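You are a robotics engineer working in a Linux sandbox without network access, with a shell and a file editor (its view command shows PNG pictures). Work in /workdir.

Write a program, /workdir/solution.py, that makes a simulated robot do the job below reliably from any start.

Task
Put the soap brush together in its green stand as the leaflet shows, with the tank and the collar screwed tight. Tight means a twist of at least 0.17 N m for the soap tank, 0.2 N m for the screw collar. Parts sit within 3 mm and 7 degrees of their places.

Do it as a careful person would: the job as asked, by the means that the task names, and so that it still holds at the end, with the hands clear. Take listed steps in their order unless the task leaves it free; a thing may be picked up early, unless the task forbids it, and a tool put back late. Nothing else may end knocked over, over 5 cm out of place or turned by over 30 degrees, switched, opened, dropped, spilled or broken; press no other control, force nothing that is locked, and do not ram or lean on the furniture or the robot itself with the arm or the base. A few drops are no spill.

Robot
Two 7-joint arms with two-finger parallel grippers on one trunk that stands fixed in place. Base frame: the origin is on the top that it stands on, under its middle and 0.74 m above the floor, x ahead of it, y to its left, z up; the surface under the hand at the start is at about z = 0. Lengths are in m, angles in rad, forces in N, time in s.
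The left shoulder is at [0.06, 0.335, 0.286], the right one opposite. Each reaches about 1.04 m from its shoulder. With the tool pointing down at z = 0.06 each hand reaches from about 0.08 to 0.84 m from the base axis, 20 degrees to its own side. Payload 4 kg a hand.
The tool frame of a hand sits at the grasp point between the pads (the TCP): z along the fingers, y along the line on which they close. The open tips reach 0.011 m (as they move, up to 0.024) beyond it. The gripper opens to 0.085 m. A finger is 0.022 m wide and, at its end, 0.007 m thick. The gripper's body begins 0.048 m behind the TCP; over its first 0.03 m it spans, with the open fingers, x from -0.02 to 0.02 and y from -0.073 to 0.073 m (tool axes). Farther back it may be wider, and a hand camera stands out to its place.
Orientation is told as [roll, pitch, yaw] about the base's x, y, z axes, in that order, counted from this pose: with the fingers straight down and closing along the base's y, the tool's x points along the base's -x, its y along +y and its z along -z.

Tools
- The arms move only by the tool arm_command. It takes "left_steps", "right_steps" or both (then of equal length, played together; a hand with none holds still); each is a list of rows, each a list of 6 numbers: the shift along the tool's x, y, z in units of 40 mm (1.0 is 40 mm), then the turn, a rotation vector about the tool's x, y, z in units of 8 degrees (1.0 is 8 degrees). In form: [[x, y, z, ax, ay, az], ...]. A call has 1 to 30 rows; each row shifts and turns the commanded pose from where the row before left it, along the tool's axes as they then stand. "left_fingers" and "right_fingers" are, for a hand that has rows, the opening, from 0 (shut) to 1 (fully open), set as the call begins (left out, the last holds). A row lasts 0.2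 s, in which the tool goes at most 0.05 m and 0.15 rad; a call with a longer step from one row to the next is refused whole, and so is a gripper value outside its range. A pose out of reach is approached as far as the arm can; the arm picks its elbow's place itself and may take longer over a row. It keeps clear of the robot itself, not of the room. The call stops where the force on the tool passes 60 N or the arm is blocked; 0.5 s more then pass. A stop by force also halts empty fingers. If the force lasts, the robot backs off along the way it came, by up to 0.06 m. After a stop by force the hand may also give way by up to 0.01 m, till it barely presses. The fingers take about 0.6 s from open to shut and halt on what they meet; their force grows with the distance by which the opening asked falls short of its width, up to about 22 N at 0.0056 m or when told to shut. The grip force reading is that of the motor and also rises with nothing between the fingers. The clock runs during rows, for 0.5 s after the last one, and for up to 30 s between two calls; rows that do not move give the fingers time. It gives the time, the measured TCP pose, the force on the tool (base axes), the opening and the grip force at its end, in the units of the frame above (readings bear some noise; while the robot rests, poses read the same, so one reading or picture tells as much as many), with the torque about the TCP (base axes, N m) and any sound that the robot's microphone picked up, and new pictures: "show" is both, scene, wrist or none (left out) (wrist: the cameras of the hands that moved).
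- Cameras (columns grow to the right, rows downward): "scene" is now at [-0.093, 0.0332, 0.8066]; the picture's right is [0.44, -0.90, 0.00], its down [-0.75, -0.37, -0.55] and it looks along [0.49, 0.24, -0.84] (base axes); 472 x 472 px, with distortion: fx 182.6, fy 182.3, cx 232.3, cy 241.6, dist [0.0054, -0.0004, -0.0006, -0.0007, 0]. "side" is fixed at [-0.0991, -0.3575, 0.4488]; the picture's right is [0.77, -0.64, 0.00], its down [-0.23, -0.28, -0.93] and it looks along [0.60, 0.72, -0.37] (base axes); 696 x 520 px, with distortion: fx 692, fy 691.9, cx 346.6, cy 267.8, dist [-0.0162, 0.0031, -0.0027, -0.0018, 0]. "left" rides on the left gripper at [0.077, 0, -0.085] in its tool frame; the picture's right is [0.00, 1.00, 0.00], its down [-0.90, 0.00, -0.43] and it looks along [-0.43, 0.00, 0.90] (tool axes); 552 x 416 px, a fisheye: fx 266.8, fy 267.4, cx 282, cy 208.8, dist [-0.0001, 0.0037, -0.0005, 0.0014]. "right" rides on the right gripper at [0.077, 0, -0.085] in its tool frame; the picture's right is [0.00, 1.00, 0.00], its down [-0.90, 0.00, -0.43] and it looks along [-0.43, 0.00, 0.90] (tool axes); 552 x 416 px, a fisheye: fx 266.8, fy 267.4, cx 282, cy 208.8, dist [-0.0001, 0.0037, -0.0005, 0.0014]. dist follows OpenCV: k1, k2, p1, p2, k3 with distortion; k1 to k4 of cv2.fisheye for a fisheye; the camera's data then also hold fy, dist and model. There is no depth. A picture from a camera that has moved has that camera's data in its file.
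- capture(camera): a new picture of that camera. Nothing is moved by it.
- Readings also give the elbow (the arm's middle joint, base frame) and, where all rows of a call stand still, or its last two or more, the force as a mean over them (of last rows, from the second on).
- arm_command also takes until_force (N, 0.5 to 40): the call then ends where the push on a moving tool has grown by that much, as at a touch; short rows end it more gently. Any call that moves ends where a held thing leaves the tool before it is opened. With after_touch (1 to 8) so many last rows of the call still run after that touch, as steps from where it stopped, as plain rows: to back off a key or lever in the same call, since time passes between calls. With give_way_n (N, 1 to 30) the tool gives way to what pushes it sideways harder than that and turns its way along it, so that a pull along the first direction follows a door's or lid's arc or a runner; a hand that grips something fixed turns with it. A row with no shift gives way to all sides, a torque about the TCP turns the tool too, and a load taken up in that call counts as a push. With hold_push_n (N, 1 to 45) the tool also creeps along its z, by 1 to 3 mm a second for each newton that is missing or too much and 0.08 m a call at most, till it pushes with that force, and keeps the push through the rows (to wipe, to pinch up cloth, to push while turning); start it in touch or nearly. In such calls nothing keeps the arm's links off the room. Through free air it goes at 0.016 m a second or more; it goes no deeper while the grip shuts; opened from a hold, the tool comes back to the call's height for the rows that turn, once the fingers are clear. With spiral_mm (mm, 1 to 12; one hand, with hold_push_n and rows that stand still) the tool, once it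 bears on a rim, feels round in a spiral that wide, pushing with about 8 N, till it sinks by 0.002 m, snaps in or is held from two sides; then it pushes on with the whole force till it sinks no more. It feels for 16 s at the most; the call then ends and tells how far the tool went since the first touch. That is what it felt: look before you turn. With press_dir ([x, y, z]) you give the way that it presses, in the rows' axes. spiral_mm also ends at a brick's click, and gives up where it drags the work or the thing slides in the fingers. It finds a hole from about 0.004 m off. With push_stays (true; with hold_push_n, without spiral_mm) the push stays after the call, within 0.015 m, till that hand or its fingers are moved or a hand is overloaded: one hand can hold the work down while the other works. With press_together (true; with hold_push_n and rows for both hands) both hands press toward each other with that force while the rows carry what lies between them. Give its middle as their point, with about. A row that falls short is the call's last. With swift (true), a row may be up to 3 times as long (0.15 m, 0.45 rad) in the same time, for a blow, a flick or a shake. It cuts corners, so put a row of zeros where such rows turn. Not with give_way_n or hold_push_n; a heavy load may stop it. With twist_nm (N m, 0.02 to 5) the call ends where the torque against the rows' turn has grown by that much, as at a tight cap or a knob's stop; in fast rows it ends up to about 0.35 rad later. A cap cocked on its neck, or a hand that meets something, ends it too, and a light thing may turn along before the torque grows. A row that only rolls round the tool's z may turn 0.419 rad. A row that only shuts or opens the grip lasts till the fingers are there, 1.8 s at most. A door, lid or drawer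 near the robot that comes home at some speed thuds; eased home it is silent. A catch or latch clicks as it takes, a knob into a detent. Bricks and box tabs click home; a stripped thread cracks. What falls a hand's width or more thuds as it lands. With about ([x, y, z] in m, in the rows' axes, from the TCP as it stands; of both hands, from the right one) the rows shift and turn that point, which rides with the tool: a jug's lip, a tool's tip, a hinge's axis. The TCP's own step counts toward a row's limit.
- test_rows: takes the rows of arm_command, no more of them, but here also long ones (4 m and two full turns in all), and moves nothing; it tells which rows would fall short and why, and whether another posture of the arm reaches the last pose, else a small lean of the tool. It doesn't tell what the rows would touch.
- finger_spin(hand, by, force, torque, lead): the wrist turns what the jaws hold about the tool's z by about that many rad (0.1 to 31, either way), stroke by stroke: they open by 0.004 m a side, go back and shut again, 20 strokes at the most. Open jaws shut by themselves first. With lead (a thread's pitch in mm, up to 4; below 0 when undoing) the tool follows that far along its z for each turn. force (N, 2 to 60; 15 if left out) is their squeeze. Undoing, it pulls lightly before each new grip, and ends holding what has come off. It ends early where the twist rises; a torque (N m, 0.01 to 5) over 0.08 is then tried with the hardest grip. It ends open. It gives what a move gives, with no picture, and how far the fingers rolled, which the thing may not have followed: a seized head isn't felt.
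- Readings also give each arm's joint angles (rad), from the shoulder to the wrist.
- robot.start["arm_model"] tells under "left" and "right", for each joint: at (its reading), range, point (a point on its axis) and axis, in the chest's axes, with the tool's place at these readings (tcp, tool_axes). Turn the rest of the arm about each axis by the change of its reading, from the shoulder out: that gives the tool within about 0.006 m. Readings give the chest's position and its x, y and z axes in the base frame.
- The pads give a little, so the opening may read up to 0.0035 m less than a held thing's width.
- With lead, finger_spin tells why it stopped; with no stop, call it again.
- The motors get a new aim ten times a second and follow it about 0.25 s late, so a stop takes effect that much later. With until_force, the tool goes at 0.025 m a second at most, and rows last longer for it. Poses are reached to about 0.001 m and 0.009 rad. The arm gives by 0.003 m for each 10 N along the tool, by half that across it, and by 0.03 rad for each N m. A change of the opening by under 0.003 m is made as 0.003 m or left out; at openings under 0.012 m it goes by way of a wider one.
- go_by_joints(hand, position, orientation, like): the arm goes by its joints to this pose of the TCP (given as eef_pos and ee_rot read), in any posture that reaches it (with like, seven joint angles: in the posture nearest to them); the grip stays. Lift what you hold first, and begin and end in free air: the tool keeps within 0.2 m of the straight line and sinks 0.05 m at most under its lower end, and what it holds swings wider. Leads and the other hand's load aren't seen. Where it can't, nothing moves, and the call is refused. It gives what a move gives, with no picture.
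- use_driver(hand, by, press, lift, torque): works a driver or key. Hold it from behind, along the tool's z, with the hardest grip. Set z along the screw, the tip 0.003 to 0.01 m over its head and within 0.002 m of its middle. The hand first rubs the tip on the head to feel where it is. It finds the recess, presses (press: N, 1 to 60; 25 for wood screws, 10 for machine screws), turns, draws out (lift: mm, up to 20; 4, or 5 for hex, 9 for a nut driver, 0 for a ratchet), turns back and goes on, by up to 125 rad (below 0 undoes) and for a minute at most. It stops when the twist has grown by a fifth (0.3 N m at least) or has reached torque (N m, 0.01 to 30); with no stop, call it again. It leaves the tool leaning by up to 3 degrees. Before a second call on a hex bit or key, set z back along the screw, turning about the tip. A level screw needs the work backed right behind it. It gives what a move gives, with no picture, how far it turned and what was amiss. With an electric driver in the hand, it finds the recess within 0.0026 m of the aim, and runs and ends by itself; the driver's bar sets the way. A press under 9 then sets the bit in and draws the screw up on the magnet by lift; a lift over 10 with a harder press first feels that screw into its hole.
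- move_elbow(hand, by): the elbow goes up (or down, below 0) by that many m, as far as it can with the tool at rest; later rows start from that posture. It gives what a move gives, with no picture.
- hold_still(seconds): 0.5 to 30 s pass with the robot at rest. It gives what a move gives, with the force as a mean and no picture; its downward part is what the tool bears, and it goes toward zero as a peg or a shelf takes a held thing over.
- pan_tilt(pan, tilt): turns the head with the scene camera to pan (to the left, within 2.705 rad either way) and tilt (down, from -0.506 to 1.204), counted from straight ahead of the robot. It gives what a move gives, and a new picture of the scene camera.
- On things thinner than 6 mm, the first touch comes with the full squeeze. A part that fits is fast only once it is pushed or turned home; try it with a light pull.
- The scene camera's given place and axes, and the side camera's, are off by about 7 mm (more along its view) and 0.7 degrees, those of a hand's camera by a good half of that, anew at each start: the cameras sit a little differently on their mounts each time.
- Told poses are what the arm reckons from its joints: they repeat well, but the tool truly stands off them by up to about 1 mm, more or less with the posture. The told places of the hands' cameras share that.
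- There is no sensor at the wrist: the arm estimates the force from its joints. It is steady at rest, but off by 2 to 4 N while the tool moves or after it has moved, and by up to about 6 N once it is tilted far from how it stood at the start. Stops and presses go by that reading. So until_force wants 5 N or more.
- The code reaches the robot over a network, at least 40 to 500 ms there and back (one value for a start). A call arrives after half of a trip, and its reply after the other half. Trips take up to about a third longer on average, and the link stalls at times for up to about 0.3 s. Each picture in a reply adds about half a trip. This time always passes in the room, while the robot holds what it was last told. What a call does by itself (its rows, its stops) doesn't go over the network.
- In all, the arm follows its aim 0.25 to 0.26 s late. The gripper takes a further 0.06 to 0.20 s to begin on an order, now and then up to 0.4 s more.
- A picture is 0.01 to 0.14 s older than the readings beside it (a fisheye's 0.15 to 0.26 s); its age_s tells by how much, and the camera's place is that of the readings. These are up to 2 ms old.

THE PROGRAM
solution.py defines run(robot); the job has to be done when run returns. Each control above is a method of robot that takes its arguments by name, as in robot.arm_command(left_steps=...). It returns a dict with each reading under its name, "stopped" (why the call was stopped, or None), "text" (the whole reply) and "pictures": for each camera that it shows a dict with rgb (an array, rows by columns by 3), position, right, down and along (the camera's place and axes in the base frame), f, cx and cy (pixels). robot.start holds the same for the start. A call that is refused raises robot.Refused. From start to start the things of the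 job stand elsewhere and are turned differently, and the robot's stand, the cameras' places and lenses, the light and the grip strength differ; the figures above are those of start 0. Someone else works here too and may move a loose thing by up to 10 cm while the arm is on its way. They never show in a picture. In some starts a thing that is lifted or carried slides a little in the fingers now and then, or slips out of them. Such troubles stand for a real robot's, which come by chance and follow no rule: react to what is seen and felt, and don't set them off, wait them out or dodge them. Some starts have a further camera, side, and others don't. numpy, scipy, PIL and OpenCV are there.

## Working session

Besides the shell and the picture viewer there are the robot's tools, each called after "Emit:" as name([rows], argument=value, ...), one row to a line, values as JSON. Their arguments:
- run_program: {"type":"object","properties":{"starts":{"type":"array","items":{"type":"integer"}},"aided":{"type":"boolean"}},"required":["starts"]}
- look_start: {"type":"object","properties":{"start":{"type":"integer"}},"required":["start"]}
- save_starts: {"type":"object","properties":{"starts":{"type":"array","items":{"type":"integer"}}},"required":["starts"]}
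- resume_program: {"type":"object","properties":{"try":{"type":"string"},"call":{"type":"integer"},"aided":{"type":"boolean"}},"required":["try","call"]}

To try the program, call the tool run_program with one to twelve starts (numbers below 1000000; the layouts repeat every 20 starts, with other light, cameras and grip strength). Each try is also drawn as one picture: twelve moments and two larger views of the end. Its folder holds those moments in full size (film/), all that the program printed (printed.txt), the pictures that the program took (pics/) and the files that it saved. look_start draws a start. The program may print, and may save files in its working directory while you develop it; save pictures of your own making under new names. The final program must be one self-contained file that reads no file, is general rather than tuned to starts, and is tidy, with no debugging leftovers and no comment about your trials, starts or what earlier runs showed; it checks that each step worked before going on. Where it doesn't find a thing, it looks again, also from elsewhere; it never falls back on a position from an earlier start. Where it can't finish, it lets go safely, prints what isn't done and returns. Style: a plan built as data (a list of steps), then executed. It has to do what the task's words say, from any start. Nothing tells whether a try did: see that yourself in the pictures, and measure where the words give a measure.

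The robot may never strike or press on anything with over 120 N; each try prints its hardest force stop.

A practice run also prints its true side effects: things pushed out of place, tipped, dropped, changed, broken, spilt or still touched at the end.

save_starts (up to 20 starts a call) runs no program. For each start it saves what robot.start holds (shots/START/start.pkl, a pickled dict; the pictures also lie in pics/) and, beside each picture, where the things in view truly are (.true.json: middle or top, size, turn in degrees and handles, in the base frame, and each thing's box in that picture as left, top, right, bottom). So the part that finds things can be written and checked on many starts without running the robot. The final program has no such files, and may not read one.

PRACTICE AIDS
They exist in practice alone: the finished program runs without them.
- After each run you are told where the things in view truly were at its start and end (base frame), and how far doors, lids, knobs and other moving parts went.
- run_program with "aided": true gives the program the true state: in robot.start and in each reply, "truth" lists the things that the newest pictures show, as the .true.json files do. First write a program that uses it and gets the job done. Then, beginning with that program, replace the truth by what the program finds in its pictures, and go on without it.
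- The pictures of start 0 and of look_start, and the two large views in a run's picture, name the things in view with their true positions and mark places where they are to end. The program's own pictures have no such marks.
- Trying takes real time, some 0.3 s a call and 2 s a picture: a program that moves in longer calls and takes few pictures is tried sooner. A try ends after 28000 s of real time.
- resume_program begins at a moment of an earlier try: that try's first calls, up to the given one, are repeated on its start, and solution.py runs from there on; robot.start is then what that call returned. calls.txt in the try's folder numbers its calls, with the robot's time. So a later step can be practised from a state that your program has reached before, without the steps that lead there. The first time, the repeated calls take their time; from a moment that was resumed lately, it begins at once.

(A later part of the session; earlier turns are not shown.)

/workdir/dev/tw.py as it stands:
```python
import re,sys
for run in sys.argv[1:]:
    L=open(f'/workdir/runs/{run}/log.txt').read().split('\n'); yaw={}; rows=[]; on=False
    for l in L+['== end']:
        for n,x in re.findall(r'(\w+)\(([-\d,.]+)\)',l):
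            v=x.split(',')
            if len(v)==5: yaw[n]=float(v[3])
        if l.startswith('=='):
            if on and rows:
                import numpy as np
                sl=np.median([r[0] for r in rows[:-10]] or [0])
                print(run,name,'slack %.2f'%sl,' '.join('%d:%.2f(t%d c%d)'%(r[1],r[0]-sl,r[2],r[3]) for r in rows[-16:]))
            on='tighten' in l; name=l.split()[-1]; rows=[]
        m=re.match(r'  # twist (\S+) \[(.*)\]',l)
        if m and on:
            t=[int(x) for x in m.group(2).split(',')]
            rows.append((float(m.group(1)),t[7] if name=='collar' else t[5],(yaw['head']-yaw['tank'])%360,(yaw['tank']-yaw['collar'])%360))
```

Emit:
run_program(starts=[91,92,95,82,100,101,103,104,105,106], aided=true)

```text
start 91: the program ran to its end; ended at 881 s after 436 calls; force stops 0; side effects: none; picture: runs/037_start91/film.png
truly, at the start (base frame, m): brush stand middle [0.186, 0.262, 0.011], turned -2.0 degrees; bristle head middle [0.352, 0.142, 0.019], turned 164.0 degrees; soap valve middle [0.324, 0.269, 0.013], turned -87.0 degrees; pump spring middle [0.505, 0.047, 0.013], turned 150.0 degrees; pump piston middle [0.394, 0.067, 0.014], turned -107.0 degrees; pump button middle [0.273, -0.024, 0.01], turned -122.0 degrees; soap tank middle [0.18, 0.042, 0.026], turned 142.0 degrees; screw collar middle [0.463, 0.238, 0.007], turned -36.0 degrees; olive slice middle [0.411, 0.51, 0.021], turned -90.0 degrees; caddy divider middle [0.328, -0.193, 0.081], turned 0.0 degrees; salami slice middle [0.329, 0.51, 0.021], turned -90.0 degrees; leaflet middle [0.637, 0.11, 0.133], turned -90.0 degrees; garlic dip middle [0.494, 0.545, 0.024], turned -90.0 degrees; serving board middle [0.429, 0.51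, 0.005], turned -90.0 degrees; pesto dip middle [0.534, 0.475, 0.024], turned -90.0 degrees; plate hoop middle [0.328, -0.223, 0.052], turned -90.0 degrees
truly, at the end (base frame, m): brush stand middle [0.187, 0.263, 0.011], turned -2.0 degrees; bristle head middle [0.187, 0.264, 0.025], turned -166.0 degrees; soap valve middle [0.187, 0.265, 0.047], turned -71.0 degrees; pump spring middle [0.187, 0.265, 0.063], turned -171.0 degrees; pump piston middle [0.187, 0.264, 0.08], turned -73.0 degrees; pump button middle [0.187, 0.264, 0.096], turned -80.0 degrees; soap tank middle [0.187, 0.264, 0.06], turned 155.0 degrees; screw collar middle [0.187, 0.264, 0.086], turned -22.0 degrees; plate hoop middle [0.328, -0.373, 0.052], turned -90.0 degrees; plate hoop middle [0.328, -0.343, 0.052], turned -90.0 degrees; plate hoop middle [0.328, -0.313, 0.052], turned -90.0 degrees; plate hoop middle [0.328, -0.283, 0.052], turned -90.0 degrees; salami slice middle [0.329, 0.51, 0.021], turned -90.0 degrees; drainer base middle [0.373, -0.575, 0.016], turned -90.0 degrees; olive slice middle [0.411, 0.51, 0.021], turned -90.0 degrees; plate hoop middle [0.328, -0.253, 0.052], turned -90.0 degrees
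96 Setback: the bristle head is not where it stood.
285 Setback: the pump button does not go down into its seat.
436 The brush is put together and screwed tight.
436 t=881 wall=1335

start 92: the program ran to its end; ended at 667 s after 391 calls; force stops 0; side effects: none; picture: runs/037_start92/film.png
truly, at the start (base frame, m): brush stand middle [0.244, 0.165, 0.011], turned 25.0 degrees; bristle head middle [0.316, 0.287, 0.019], turned 166.0 degrees; soap valve middle [0.248, 0.356, 0.013], turned 57.0 degrees; pump spring middle [0.383, 0.276, 0.013], turned 40.0 degrees; pump piston middle [0.429, 0.277, 0.014], turned -151.0 degrees; pump button middle [0.085, 0.22, 0.01], turned -93.0 degrees; soap tank middle [0.331, 0.041, 0.026], turned 174.0 degrees; screw collar middle [0.359, -0.033, 0.007], turned -17.0 degrees; caddy divider middle [0.278, -0.093, 0.081], turned 0.0 degrees; plate hoop middle [0.278, -0.123, 0.052], turned -90.0 degrees; plate hoop middle [0.278, -0.153, 0.052], turned -90.0 degrees; leaflet middle [0.578, 0.226, 0.133], turned -92.0 degrees; plate hoop middle [0.278, -0.183, 0.052], turned -90.0 degrees; pesto dip middle [0.484, 0.575, 0.024], turned -90.0 degrees; olive slice middle [0.361, 0.61, 0.021], turned -90.0 degrees; garlic dip middle [0.444, 0.645, 0.024], turned -90.0 degrees
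truly, at the end (base frame, m): brush stand middle [0.244, 0.166, 0.011], turned 25.0 degrees; bristle head middle [0.245, 0.166, 0.025], turned 164.0 degrees; soap valve middle [0.245, 0.166, 0.047], turned 57.0 degrees; pump spring middle [0.246, 0.166, 0.063], turned 56.0 degrees; pump piston middle [0.246, 0.166, 0.08], turned -153.0 degrees; pump button middle [0.245, 0.166, 0.096], turned -152.0 degrees; soap tank middle [0.245, 0.166, 0.06], turned -173.0 degrees; screw collar middle [0.245, 0.166, 0.086], turned -3.0 degrees; olive slice middle [0.361, 0.61, 0.021], turned -90.0 degrees; salami slice middle [0.279, 0.61, 0.021], turned -90.0 degrees; drainer base middle [0.323, -0.475, 0.016], turned -90.0 degrees; garlic dip middle [0.444, 0.645, 0.024], turned -90.0 degrees; serving board middle [0.379, 0.61, 0.005], turned -90.0 degrees; plate hoop middle [0.278, -0.273, 0.052], turned -90.0 degrees; pesto dip middle [0.484, 0.575, 0.024], turned -90.0 degrees; leaflet middle [0.587, -0.475, 0.133], turned -90.0 degrees
234 Setback: the pump button does not go down into its seat.
391 The brush is put together and screwed tight.
391 t=667 wall=1049

start 95: the program ran to its end; ended at 711 s after 395 calls; force stops 0; side effects: none; picture: runs/037_start95/film.png
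truly, at the start (base frame, m): brush stand middle [0.337, -0.042, 0.011], turned -22.0 degrees; bristle head middle [0.296, 0.29, 0.019], turned 111.0 degrees; soap valve middle [0.454, 0.18, 0.013], turned -134.0 degrees; pump spring middle [0.508, 0.182, 0.013], turned 73.0 degrees; pump piston middle [0.288, 0.21, 0.014], turned -166.0 degrees; pump button middle [0.364, 0.168, 0.01], turned 179.0 degrees; soap tank middle [0.367, 0.102, 0.026], turned -18.0 degrees; screw collar middle [0.238, 0.057, 0.007], turned -11.0 degrees; caddy divider middle [0.328, -0.193, 0.081], turned 0.0 degrees; pesto dip middle [0.534, 0.475, 0.024], turned -90.0 degrees; plate hoop middle [0.328, -0.223, 0.052], turned -90.0 degrees; garlic dip middle [0.494, 0.545, 0.024], turned -90.0 degrees; olive slice middle [0.411, 0.51, 0.021], turned -90.0 degrees; plate hoop middle [0.328, -0.253, 0.052], turned -90.0 degrees; serving board middle [0.429, 0.51, 0.005], turned -90.0 degrees; plate hoop middle [0.328, -0.283, 0.052], turned -90.0 degrees
truly, at the end (base frame, m): brush stand middle [0.337, -0.043, 0.011], turned -21.0 degrees; bristle head middle [0.339, -0.043, 0.025], turned 94.0 degrees; soap valve middle [0.339, -0.043, 0.047], turned -135.0 degrees; pump spring middle [0.339, -0.043, 0.063], turned 23.0 degrees; pump piston middle [0.339, -0.043, 0.08], turned 163.0 degrees; pump button middle [0.339, -0.043, 0.096], turned -149.0 degrees; soap tank middle [0.339, -0.043, 0.06], turned -34.0 degrees; screw collar middle [0.339, -0.043, 0.086], turned -40.0 degrees; plate hoop middle [0.328, -0.373, 0.052], turned -90.0 degrees; plate hoop middle [0.328, -0.343, 0.052], turned -90.0 degrees; plate hoop middle [0.328, -0.313, 0.052], turned -90.0 degrees; plate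 hoop middle [0.328, -0.283, 0.052], turned -90.0 degrees; salami slice middle [0.329, 0.51, 0.021], turned -90.0 degrees; drainer base middle [0.373, -0.575, 0.016], turned -90.0 degrees; olive slice middle [0.411, 0.51, 0.021], turned -90.0 degrees; plate hoop middle [0.328, -0.253, 0.052], turned -90.0 degrees
69 Setback: the pump spring is not where it stood.
265 Setback: the pump button does not go down into its seat.
395 The brush is put together and screwed tight.
395 t=711 wall=942

start 82: the program ran to its end; ended at 741 s after 396 calls; force stops 0; side effects: none; picture: runs/037_start82/film.png
truly, at the start (base frame, m): brush stand middle [0.22, 0.286, 0.011], turned 130.0 degrees; bristle head middle [0.313, 0.113, 0.019], turned 70.0 degrees; soap valve middle [0.326, 0.222, 0.013], turned 168.0 degrees; pump spring middle [0.458, 0.253, 0.013], turned 158.0 degrees; pump piston middle [0.358, 0.029, 0.014], turned 142.0 degrees; pump button middle [0.228, 0.045, 0.01], turned 50.0 degrees; soap tank middle [0.418, 0.143, 0.026], turned -173.0 degrees; screw collar middle [0.245, -0.106, 0.007], turned -90.0 degrees; garlic dip middle [0.494, 0.545, 0.024], turned -90.0 degrees; pesto dip middle [0.534, 0.475, 0.024], turned -90.0 degrees; olive slice middle [0.411, 0.51, 0.021], turned -90.0 degrees; serving board middle [0.429, 0.51, 0.005], turned -90.0 degrees; salami slice middle [0.329, 0.51, 0.021], turned -90.0 degrees; caddy divider middle [0.328, -0.193, 0.081], turned 0.0 degrees; leaflet middle [0.633, 0.114, 0.133], turned -90.0 degrees; plate hoop middle [0.328, -0.223, 0.052], turned -90.0 degrees
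truly, at the end (base frame, m): brush stand middle [0.22, 0.286, 0.011], turned 131.0 degrees; bristle head middle [0.219, 0.287, 0.025], turned 85.0 degrees; soap valve middle [0.219, 0.287, 0.047], turned 175.0 degrees; pump spring middle [0.219, 0.288, 0.063], turned -174.0 degrees; pump piston middle [0.219, 0.288, 0.08], turned 166.0 degrees; pump button middle [0.219, 0.287, 0.096], turned 71.0 degrees; soap tank middle [0.219, 0.287, 0.06], turned -144.0 degrees; screw collar middle [0.219, 0.287, 0.086], turned -76.0 degrees; plate hoop middle [0.328, -0.373, 0.052], turned -90.0 degrees; plate hoop middle [0.328, -0.343, 0.052], turned -90.0 degrees; plate hoop middle [0.328, -0.313, 0.052], turned -90.0 degrees; plate hoop middle [0.328, -0.283, 0.052], turned -90.0 degrees; salami slice middle [0.329, 0.51, 0.021], turned -90.0 degrees; drainer base middle [0.373, -0.575, 0.016], turned -90.0 degrees; olive slice middle [0.411, 0.51, 0.021], turned -90.0 degrees; long rail middle [0.226, -0.41, 0.005], turned -90.0 degrees
237 Setback: the pump button does not go down into its seat.
396 The brush is put together and screwed tight.
396 t=741 wall=1152

start 100: the program ran to its end; ended at 527 s after 297 calls; force stops 0; side effects: none; picture: runs/037_start100/film.png
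truly, at the start (base frame, m): brush stand middle [0.35, 0.363, 0.011], turned 145.0 degrees; bristle head middle [0.213, 0.323, 0.019], turned 25.0 degrees; soap valve middle [0.331, 0.054, 0.013], turned -149.0 degrees; pump spring middle [0.197, 0.191, 0.013], turned 69.0 degrees; pump piston middle [0.44, 0.313, 0.014], turned -111.0 degrees; pump button middle [0.383, 0.204, 0.01], turned 48.0 degrees; soap tank middle [0.409, 0.106, 0.026], turned -127.0 degrees; screw collar middle [0.305, 0.244, 0.007], turned -36.0 degrees; caddy divider middle [0.328, -0.143, 0.081], turned 0.0 degrees; pesto dip middle [0.534, 0.525, 0.024], turned -90.0 degrees; olive slice middle [0.411, 0.56, 0.021], turned -90.0 degrees; plate hoop middle [0.328, -0.173, 0.052], turned -90.0 degrees; serving board middle [0.429, 0.56, 0.005], turned -90.0 degrees; garlic dip middle [0.494, 0.595, 0.024], turned -90.0 degrees; salami slice middle [0.329, 0.56, 0.021], turned -90.0 degrees; leaflet middle [0.612, 0.195, 0.133], turned -88.0 degrees
truly, at the end (base frame, m): brush stand middle [0.35, 0.364, 0.011], turned 145.0 degrees; bristle head middle [0.351, 0.365, 0.025], turned 10.0 degrees; soap valve middle [0.351, 0.365, 0.047], turned -104.0 degrees; pump spring middle [0.351, 0.366, 0.063], turned 54.0 degrees; pump piston middle [0.351, 0.365, 0.08], turned -112.0 degrees; pump button middle [0.351, 0.365, 0.096], turned 77.0 degrees; soap tank middle [0.351, 0.365, 0.06], turned -97.0 degrees; screw collar middle [0.351, 0.365, 0.086], turned -35.0 degrees; plate hoop middle [0.328, -0.323, 0.052], turned -90.0 degrees; salami slice middle [0.329, 0.56, 0.021], turned -90.0 degrees; plate hoop middle [0.328, -0.293, 0.052], turned -90.0 degrees; drainer base middle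 [0.373, -0.525, 0.016], turned -90.0 degrees; olive slice middle [0.411, 0.56, 0.021], turned -90.0 degrees; plate hoop middle [0.328, -0.263, 0.052], turned -90.0 degrees; garlic dip middle [0.494, 0.595, 0.024], turned -90.0 degrees; serving board middle [0.429, 0.56, 0.005], turned -90.0 degrees
297 The brush is put together and screwed tight.
297 t=527 wall=734

start 101: the program ran to its end; ended at 532 s after 279 calls; force stops 0; side effects: none; picture: runs/037_start101/film.png
truly, at the start (base frame, m): brush stand middle [0.356, 0.03, 0.011], turned 89.0 degrees; bristle head middle [0.363, 0.286, 0.019], turned 152.0 degrees; soap valve middle [0.434, 0.127, 0.013], turned -74.0 degrees; pump spring middle [0.233, 0.137, 0.013], turned -22.0 degrees; pump piston middle [0.391, 0.127, 0.014], turned 34.0 degrees; pump button middle [0.264, 0.062, 0.01], turned -56.0 degrees; soap tank middle [0.199, -0.014, 0.026], turned 46.0 degrees; screw collar middle [0.397, -0.071, 0.007], turned -70.0 degrees; caddy divider middle [0.328, -0.193, 0.081], turned 0.0 degrees; plate hoop middle [0.328, -0.223, 0.052], turned -90.0 degrees; plate hoop middle [0.328, -0.253, 0.052], turned -90.0 degrees; plate hoop middle [0.328, -0.283, 0.052], turned -90.0 degrees; pesto dip middle [0.534, 0.475, 0.024], turned -90.0 degrees; plate hoop middle [0.328, -0.313, 0.052], turned -90.0 degrees; olive slice middle [0.411, 0.51, 0.021], turned -90.0 degrees; short rail middle [0.458, -0.285, 0.005], turned -90.0 degrees
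truly, at the end (base frame, m): brush stand middle [0.356, 0.03, 0.011], turned 89.0 degrees; bristle head middle [0.355, 0.029, 0.025], turned 122.0 degrees; soap valve middle [0.354, 0.029, 0.047], turned -88.0 degrees; pump spring middle [0.354, 0.03, 0.063], turned -21.0 degrees; pump piston middle [0.355, 0.029, 0.08], turned 19.0 degrees; pump button middle [0.355, 0.029, 0.096], turned -58.0 degrees; soap tank middle [0.355, 0.029, 0.06], turned 77.0 degrees; screw collar middle [0.355, 0.029, 0.086], turned -83.0 degrees; plate hoop middle [0.328, -0.373, 0.052], turned -90.0 degrees; plate hoop middle [0.328, -0.343, 0.052], turned -90.0 degrees; plate hoop middle [0.328, -0.313, 0.052], turned -90.0 degrees; plate hoop middle [0.328, -0.283, 0.052], turned -90.0 degrees; drainer base middle [0.373, -0.575, 0.016], turned -90.0 degrees; salami slice middle [0.329, 0.51, 0.021], turned -90.0 degrees; plate hoop middle [0.328, -0.253, 0.052], turned -90.0 degrees; long rail middle [0.226, -0.41, 0.005], turned -90.0 degrees
279 The brush is put together and screwed tight.
279 t=532 wall=858

start 103: the program ran to its end; ended at 524 s after 295 calls; force stops 0; side effects: none; picture: runs/037_start103/film.png
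truly, at the start (base frame, m): brush stand middle [0.364, 0.137, 0.011], turned 129.0 degrees; bristle head middle [0.482, 0.302, 0.019], turned 69.0 degrees; soap valve middle [0.367, 0.303, 0.013], turned -83.0 degrees; pump spring middle [0.269, 0.08, 0.013], turned -114.0 degrees; pump piston middle [0.243, 0.189, 0.014], turned -60.0 degrees; pump button middle [0.443, -0.129, 0.01], turned -62.0 degrees; soap tank middle [0.271, 0.006, 0.026], turned 73.0 degrees; screw collar middle [0.492, 0.195, 0.007], turned 78.0 degrees; olive slice middle [0.411, 0.51, 0.021], turned -90.0 degrees; garlic dip middle [0.494, 0.545, 0.024], turned -90.0 degrees; caddy divider middle [0.328, -0.193, 0.081], turned 0.0 degrees; salami slice middle [0.329, 0.51, 0.021], turned -90.0 degrees; serving board middle [0.429, 0.51, 0.005], turned -90.0 degrees; pesto dip middle [0.534, 0.475, 0.024], turned -90.0 degrees; plate hoop middle [0.328, -0.223, 0.052], turned -90.0 degrees; leaflet middle [0.637, 0.11, 0.133], turned -90.0 degrees
truly, at the end (base frame, m): brush stand middle [0.365, 0.137, 0.011], turned 129.0 degrees; bristle head middle [0.366, 0.138, 0.025], turned 39.0 degrees; soap valve middle [0.366, 0.138, 0.047], turned -115.0 degrees; pump spring middle [0.366, 0.138, 0.063], turned -100.0 degrees; pump piston middle [0.366, 0.138, 0.08], turned -77.0 degrees; pump button middle [0.366, 0.138, 0.096], turned -46.0 degrees; soap tank middle [0.366, 0.138, 0.06], turned 73.0 degrees; screw collar middle [0.366, 0.138, 0.086], turned 51.0 degrees; plate hoop middle [0.328, -0.373, 0.052], turned -90.0 degrees; plate hoop middle [0.328, -0.343, 0.052], turned -90.0 degrees; plate hoop middle [0.328, -0.313, 0.052], turned -90.0 degrees; plate hoop middle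 [0.328, -0.283, 0.052], turned -90.0 degrees; salami slice middle [0.329, 0.51, 0.021], turned -90.0 degrees; drainer base middle [0.373, -0.575, 0.016], turned -90.0 degrees; olive slice middle [0.411, 0.51, 0.021], turned -90.0 degrees; plate hoop middle [0.328, -0.253, 0.052], turned -90.0 degrees
295 The brush is put together and screwed tight.
295 t=524 wall=841

start 104: the program ran to its end; ended at 545 s after 314 calls; force stops 0; side effects: none; picture: runs/037_start104/film.png
truly, at the start (base frame, m): brush stand middle [0.27, 0.118, 0.011], turned 27.0 degrees; bristle head middle [0.379, 0.408, 0.019], turned 62.0 degrees; soap valve middle [0.221, 0.345, 0.013], turned -18.0 degrees; pump spring middle [0.156, 0.234, 0.013], turned 108.0 degrees; pump piston middle [0.32, 0.243, 0.014], turned 102.0 degrees; pump button middle [0.361, 0.135, 0.01], turned -84.0 degrees; soap tank middle [0.381, 0.275, 0.026], turned 74.0 degrees; screw collar middle [0.465, 0.099, 0.007], turned 15.0 degrees; caddy divider middle [0.328, -0.093, 0.081], turned 0.0 degrees; plate hoop middle [0.328, -0.123, 0.052], turned -90.0 degrees; plate hoop middle [0.328, -0.153, 0.052], turned -90.0 degrees; olive slice middle [0.411, 0.61, 0.021], turned -90.0 degrees; plate hoop middle [0.328, -0.183, 0.052], turned -90.0 degrees; salami slice middle [0.329, 0.61, 0.021], turned -90.0 degrees; pesto dip middle [0.534, 0.575, 0.024], turned -90.0 degrees; serving board middle [0.429, 0.61, 0.005], turned -90.0 degrees
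truly, at the end (base frame, m): brush stand middle [0.27, 0.119, 0.011], turned 27.0 degrees; bristle head middle [0.27, 0.12, 0.025], turned 4.0 degrees; soap valve middle [0.27, 0.12, 0.047], turned -32.0 degrees; pump spring middle [0.271, 0.12, 0.063], turned 93.0 degrees; pump piston middle [0.27, 0.12, 0.08], turned 102.0 degrees; pump button middle [0.27, 0.121, 0.096], turned -100.0 degrees; soap tank middle [0.27, 0.12, 0.06], turned 74.0 degrees; screw collar middle [0.27, 0.12, 0.086], turned -25.0 degrees; salami slice middle [0.329, 0.61, 0.021], turned -90.0 degrees; olive slice middle [0.411, 0.61, 0.021], turned -90.0 degrees; drainer base middle [0.373, -0.475, 0.016], turned -90.0 degrees; plate hoop middle [0.328, -0.273, 0.052], turned -90.0 degrees; serving board middle [0.429, 0.61, 0.005], turned -90.0 degrees; garlic dip middle [0.494, 0.645, 0.024], turned -90.0 degrees; plate hoop middle [0.328, -0.243, 0.052], turned -90.0 degrees; pesto dip middle [0.534, 0.575, 0.024], turned -90.0 degrees
314 The brush is put together and screwed tight.
314 t=545 wall=900

start 105: the program ran to its end; ended at 745 s after 409 calls; force stops 0; side effects: none; picture: runs/037_start105/film.png
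truly, at the start (base frame, m): brush stand middle [0.194, 0.067, 0.011], turned -75.0 degrees; bristle head middle [0.331, 0.272, 0.019], turned 37.0 degrees; soap valve middle [0.206, 0.195, 0.013], turned 69.0 degrees; pump spring middle [0.375, 0.148, 0.013], turned 133.0 degrees; pump piston middle [0.507, 0.273, 0.014], turned 105.0 degrees; pump button middle [0.475, 0.173, 0.01], turned -105.0 degrees; soap tank middle [0.272, -0.083, 0.026], turned -35.0 degrees; screw collar middle [0.284, 0.16, 0.007], turned -135.0 degrees; pesto dip middle [0.534, 0.475, 0.024], turned -90.0 degrees; caddy divider middle [0.328, -0.193, 0.081], turned 0.0 degrees; garlic dip middle [0.494, 0.545, 0.024], turned -90.0 degrees; olive slice middle [0.411, 0.51, 0.021], turned -90.0 degrees; serving board middle [0.429, 0.51, 0.005], turned -90.0 degrees; plate hoop middle [0.328, -0.223, 0.052], turned -90.0 degrees; plate hoop middle [0.328, -0.253, 0.052], turned -90.0 degrees; salami slice middle [0.329, 0.51, 0.021], turned -90.0 degrees
truly, at the end (base frame, m): brush stand middle [0.192, 0.065, 0.011], turned -75.0 degrees; bristle head middle [0.191, 0.066, 0.025], turned 39.0 degrees; soap valve middle [0.191, 0.066, 0.047], turned 69.0 degrees; pump spring middle [0.19, 0.066, 0.063], turned 147.0 degrees; pump piston middle [0.191, 0.066, 0.08], turned 143.0 degrees; pump button middle [0.191, 0.066, 0.096], turned -150.0 degrees; soap tank middle [0.191, 0.066, 0.06], turned -5.0 degrees; screw collar middle [0.191, 0.066, 0.086], turned -163.0 degrees; plate hoop middle [0.328, -0.373, 0.052], turned -90.0 degrees; plate hoop middle [0.328, -0.343, 0.052], turned -90.0 degrees; plate hoop middle [0.328, -0.313, 0.052], turned -90.0 degrees; plate hoop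 middle [0.328, -0.283, 0.052], turned -90.0 degrees; salami slice middle [0.329, 0.51, 0.021], turned -90.0 degrees; drainer base middle [0.373, -0.575, 0.016], turned -90.0 degrees; olive slice middle [0.411, 0.51, 0.021], turned -90.0 degrees; long rail middle [0.226, -0.41, 0.005], turned -90.0 degrees
36 Setback: the bristle head is not where it stood.
135 Setback: the right hand fell short of its aim (stopped in row 14 (right hand): the held thing left the tool; the commanded pose is now the measured one).
409 The brush is put together and screwed tight.
409 t=745 wall=944

start 106: the program ran to its end; ended at 648 s after 336 calls; force stops 0; side effects: none; picture: runs/037_start106/film.png
truly, at the start (base frame, m): brush stand middle [0.376, 0.261, 0.011], turned -146.0 degrees; bristle head middle [0.384, 0.135, 0.019], turned 70.0 degrees; soap valve middle [0.547, 0.413, 0.013], turned 152.0 degrees; pump spring middle [0.262, 0.09, 0.013], turned -19.0 degrees; pump piston middle [0.32, 0.063, 0.014], turned 144.0 degrees; pump button middle [0.4, 0.048, 0.01], turned 111.0 degrees; soap tank middle [0.15, 0.225, 0.026], turned 86.0 degrees; screw collar middle [0.252, 0.27, 0.007], turned 9.0 degrees; caddy divider middle [0.328, -0.143, 0.081], turned 0.0 degrees; plate hoop middle [0.328, -0.173, 0.052], turned -90.0 degrees; leaflet middle [0.599, 0.14, 0.133], turned -86.0 degrees; plate hoop middle [0.328, -0.203, 0.052], turned -90.0 degrees; olive slice middle [0.411, 0.56, 0.021], turned -90.0 degrees; plate hoop middle [0.328, -0.233, 0.052], turned -90.0 degrees; salami slice middle [0.329, 0.56, 0.021], turned -90.0 degrees; garlic dip middle [0.494, 0.595, 0.024], turned -90.0 degrees
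truly, at the end (base frame, m): brush stand middle [0.376, 0.262, 0.011], turned -146.0 degrees; bristle head middle [0.378, 0.262, 0.025], turned 99.0 degrees; soap valve middle [0.377, 0.262, 0.047], turned 121.0 degrees; pump spring middle [0.378, 0.263, 0.063], turned 9.0 degrees; pump piston middle [0.378, 0.263, 0.08], turned -176.0 degrees; pump button middle [0.378, 0.263, 0.096], turned 124.0 degrees; soap tank middle [0.378, 0.262, 0.06], turned 70.0 degrees; screw collar middle [0.378, 0.262, 0.086], turned -20.0 degrees; plate hoop middle [0.328, -0.323, 0.052], turned -90.0 degrees; salami slice middle [0.329, 0.56, 0.021], turned -90.0 degrees; plate hoop middle [0.328, -0.293, 0.052], turned -90.0 degrees; drainer base middle [0.373, -0.525, 0.016], turned -90.0 degrees; olive slice middle [0.411, 0.56, 0.021], turned -90.0 degrees; plate hoop middle [0.328, -0.263, 0.052], turned -90.0 degrees; garlic dip middle [0.494, 0.595, 0.024], turned -90.0 degrees; serving board middle [0.429, 0.56, 0.005], turned -90.0 degrees
84 Setback: the pump piston is not where it stood.
336 The brush is put together and screwed tight.
336 t=648 wall=884
```

```bash
cd /workdir && python dev/tw.py 037_start91 037_start92 037_start95 037_start82 037_start100 037_start101 037_start103 037_start104 037_start105 037_start106 | cut -c1-420; grep -c REFUSED runs/037*/log.txt
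```

```text
037_start91 tank slack -0.11 691:0.12(t7 c223) 691:0.07(t7 c223) 695:0.11(t12 c218) 699:0.08(t16 c214) 704:0.10(t20 c210) 708:0.11(t24 c206) 712:0.20(t29 c201) 716:0.32(t31 c199) 716:0.29(t31 c199) 720:0.36(t34 c196) 720:0.32(t34 c196) 720:0.30(t34 c196) 720:0.02(t33 c197) 724:0.43(t37 c193) 724:0.40(t37 c193) 724:0.42(t37 c193)
037_start91 collar slack -0.15 690:0.12(t37 c133) 690:0.06(t37 c133) 695:0.12(t37 c138) 699:0.13(t37 c142) 704:0.09(t37 c146) 708:0.11(t37 c151) 712:0.09(t37 c155) 717:0.12(t37 c160) 721:0.22(t37 c164) 721:0.04(t37 c164) 725:0.21(t36 c168) 729:0.30(t37 c171) 733:0.39(t38 c174) 737:0.55(t39 c176) 737:0.45(t38 c177) 737:0.38(t38 c177)
037_start92 tank slack 0.01 700:0.04(t316 c224) 704:0.10(t320 c220) 708:0.17(t324 c216) 712:0.39(t326 c213) 712:0.33(t326 c213) 712:0.30(t327 c212) 715:0.46(t330 c209) 715:0.36(t330 c209) 715:0.39(t330 c209) 715:0.04(t330 c210) 719:0.41(t334 c205) 719:0.23(t335 c205) 719:0.23(t335 c205) 722:0.54(t337 c202) 722:0.71(t337 c202) 722:0.41(t337 c202)
037_start92 collar slack 0.00 695:0.09(t338 c149) 699:0.10(t337 c153) 704:0.10(t337 c158) 708:0.10(t337 c162) 713:0.10(t337 c167) 717:0.11(t337 c171) 717:0.08(t338 c171) 722:0.14(t337 c175) 726:0.23(t337 c179) 730:0.37(t337 c184) 733:0.52(t338 c186) 733:0.44(t337 c187) 733:0.37(t337 c187) 736:0.69(t337 c189) 736:0.60(t337 c189) 736:0.52(t338 c189)
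037_start95 tank slack 0.50 677:0.00(t85 c22) 682:-0.01(t90 c17) 686:0.01(t94 c13) 691:0.05(t97 c9) 691:-0.02(t98 c9) 695:0.05(t103 c4) 699:0.11(t106 c0) 704:0.13(t111 c355) 708:0.21(t115 c351) 712:0.23(t119 c347) 716:0.32(t123 c343) 716:0.30(t123 c343) 716:0.29(t123 c343) 720:0.28(t127 c339) 720:0.27(t127 c339) 720:0.27(t127 c339)
037_start95 collar slack 0.43 686:-0.01(t128 c319) 691:0.00(t128 c324) 691:-0.01(t128 c324) 695:0.01(t128 c329) 700:0.00(t128 c333) 704:0.03(t128 c337) 709:0.01(t128 c342) 713:0.00(t128 c346) 717:0.04(t128 c351) 722:0.09(t128 c355) 726:0.26(t128 c359) 730:0.40(t129 c2) 730:0.30(t128 c3) 733:0.58(t128 c6) 733:0.46(t128 c6) 733:0.39(t129 c6)
037_start82 tank slack 0.06 677:-0.15(t180 c355) 682:-0.20(t185 c350) 686:-0.22(t189 c346) 690:-0.16(t194 c341) 690:-0.26(t193 c342) 694:-0.04(t197 c338) 699:-0.07(t202 c333) 703:-0.08(t206 c329) 707:-0.03(t210 c325) 711:0.02(t214 c321) 715:0.06(t217 c317) 719:0.11(t221 c313) 719:-0.21(t222 c313) 723:0.24(t224 c310) 723:0.21(t224 c310) 723:0.23(t224 c310)
037_start82 collar slack -0.23 691:0.01(t225 c249) 691:0.01(t225 c249) 695:0.02(t225 c253) 699:0.03(t225 c257) 704:0.02(t225 c262) 708:0.03(t225 c266) 713:0.03(t225 c271) 717:0.03(t225 c275) 722:0.06(t225 c280) 722:-0.01(t225 c280) 726:0.15(t224 c284) 730:0.27(t225 c287) 734:0.30(t228 c288) 738:0.44(t229 c291) 738:0.37(t228 c292) 738:0.31(t228 c292)
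037_start100 tank slack -0.04 673:-0.07(t60 c346) 677:-0.08(t64 c342) 682:-0.07(t68 c338) 686:-0.06(t73 c333) 690:-0.04(t77 c329) 690:-0.11(t77 c329) 695:-0.11(t82 c324) 699:-0.04(t86 c320) 703:-0.03(t90 c316) 708:0.07(t93 c312) 711:0.15(t97 c308) 716:0.18(t101 c304) 719:0.15(t105 c300) 722:0.46(t107 c298) 722:0.43(t107 c298) 722:0.46(t107 c298)
037_start100 collar slack -0.08 683:0.01(t107 c247) 687:-0.01(t107 c252) 692:0.01(t107 c256) 692:-0.04(t107 c256) 696:-0.02(t107 c261) 701:-0.01(t107 c265) 705:0.00(t107 c270) 710:0.00(t107 c274) 714:0.00(t107 c279) 719:0.03(t107 c283) 723:0.13(t107 c288) 727:0.23(t107 c292) 731:0.36(t106 c295) 734:0.51(t107 c298) 734:0.40(t107 c298) 734:0.38(t106 c299)
037_start101 tank slack 0.35 673:-0.09(t356 c196) 677:-0.03(t0 c192) 681:0.02(t5 c187) 686:0.02(t9 c183) 691:-0.02(t14 c178) 691:-0.07(t14 c178) 695:-0.05(t19 c173) 700:0.03(t23 c169) 704:0.11(t27 c165) 708:0.14(t31 c161) 712:0.11(t35 c157) 716:0.15(t39 c153) 720:0.22(t42 c149) 723:0.37(t45 c146) 723:0.39(t45 c146) 723:0.32(t45 c146)
037_start101 collar slack 0.33 691:0.00(t45 c118) 696:0.03(t45 c123) 700:0.03(t45 c127) 705:0.03(t45 c132) 709:0.03(t45 c136) 713:0.03(t45 c140) 718:0.07(t46 c144) 722:0.18(t46 c148) 726:0.33(t46 c152) 726:0.28(t46 c152) 730:0.42(t45 c156) 730:0.29(t46 c156) 730:0.25(t46 c156) 733:0.57(t45 c159) 733:0.49(t45 c159) 733:0.47(t46 c159)
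037_start103 tank slack -0.43 677:0.02(t282 c39) 682:-0.04(t287 c34) 686:0.21(t291 c30) 690:0.11(t295 c26) 690:0.09(t295 c26) 695:0.21(t299 c22) 699:0.25(t303 c18) 703:0.34(t308 c13) 703:0.32(t308 c13) 703:0.33(t308 c13) 707:0.45(t311 c9) 707:0.41(t311 c9) 707:0.39(t311 c9) 711:0.54(t315 c5) 711:0.50(t315 c5) 711:0.50(t315 c5)
037_start103 collar slack -0.55 701:-0.05(t316 c347) 705:-0.03(t316 c351) 710:-0.03(t316 c356) 715:-0.04(t316 c0) 719:0.05(t316 c5) 724:0.18(t315 c9) 728:0.29(t316 c12) 731:0.27(t318 c14) 736:0.25(t322 c14) 740:0.25(t325 c15) 743:0.44(t326 c18) 743:0.35(t326 c18) 743:0.30(t325 c19) 747:0.71(t325 c21) 747:0.60(t326 c22) 747:0.48(t326 c22)
037_start104 tank slack -0.01 690:0.23(t259 c90) 690:0.01(t259 c90) 695:0.07(t263 c86) 699:0.10(t268 c81) 703:0.12(t272 c77) 708:0.21(t276 c73) 711:0.32(t280 c69) 711:0.24(t280 c69) 715:0.33(t284 c65) 715:0.26(t284 c65) 719:0.38(t288 c61) 719:0.35(t288 c61) 719:0.39(t288 c61) 722:0.66(t290 c58) 722:0.60(t290 c58) 722:0.68(t290 c58)
037_start104 collar slack 0.07 682:-0.17(t290 c52) 686:-0.17(t290 c56) 691:-0.20(t290 c60) 691:-0.21(t290 c60) 695:-0.15(t290 c65) 699:-0.12(t290 c69) 704:-0.12(t290 c73) 708:-0.12(t290 c78) 713:-0.14(t290 c83) 717:-0.09(t290 c87) 721:0.04(t290 c91) 721:-0.12(t290 c91) 725:0.26(t290 c94) 729:0.40(t290 c98) 729:0.34(t290 c98) 729:0.27(t290 c98)
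037_start105 tank slack 0.30 673:-0.03(t357 c177) 678:-0.03(t2 c172) 682:-0.03(t6 c168) 687:-0.05(t11 c163) 691:-0.05(t15 c159) 691:-0.07(t15 c159) 695:0.00(t20 c154) 700:0.05(t24 c150) 704:0.09(t29 c145) 708:0.17(t33 c141) 712:0.19(t37 c137) 716:0.25(t41 c133) 720:0.26(t45 c129) 724:0.39(t44 c129) 724:0.37(t44 c129) 724:0.37(t44 c129)
037_start105 collar slack 0.29 691:0.02(t44 c115) 691:-0.01(t44 c116) 695:0.07(t44 c121) 699:0.05(t44 c125) 704:0.05(t44 c129) 708:0.08(t44 c133) 713:0.05(t44 c138) 717:0.08(t44 c142) 721:0.15(t44 c147) 725:0.26(t45 c150) 729:0.39(t44 c154) 729:0.32(t45 c154) 729:0.26(t45 c154) 733:0.62(t44 c157) 733:0.53(t44 c158) 733:0.46(t45 c158)
037_start106 tank slack 0.21 673:0.01(t341 c110) 677:-0.03(t346 c105) 682:-0.01(t350 c101) 686:-0.02(t355 c96) 691:0.00(t359 c92) 691:-0.03(t359 c92) 695:0.03(t3 c88) 699:0.05(t7 c83) 704:0.11(t11 c79) 708:0.17(t15 c75) 711:0.19(t19 c71) 715:0.26(t23 c67) 719:0.25(t27 c63) 723:0.54(t29 c61) 723:0.55(t29 c61) 723:0.57(t29 c61)
037_start106 collar slack 0.01 683:-0.06(t29 c38) 688:-0.03(t29 c43) 692:-0.05(t29 c48) 692:-0.08(t29 c48) 697:-0.06(t29 c52) 701:-0.04(t29 c57) 706:-0.05(t29 c61) 710:-0.05(t29 c66) 715:-0.05(t29 c70) 719:-0.03(t29 c74) 723:0.08(t29 c79) 727:0.22(t28 c83) 731:0.33(t28 c87) 735:0.46(t29 c89) 735:0.36(t29 c89) 735:0.31(t28 c90)
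runs/037_start100/log.txt:0
runs/037_start101/log.txt:0
runs/037_start103/log.txt:0
runs/037_start104/log.txt:0
runs/037_start105/log.txt:0
runs/037_start106/log.txt:0
runs/037_start82/log.txt:0
runs/037_start91/log.txt:0
runs/037_start92/log.txt:0
runs/037_start95/log.txt:0
```

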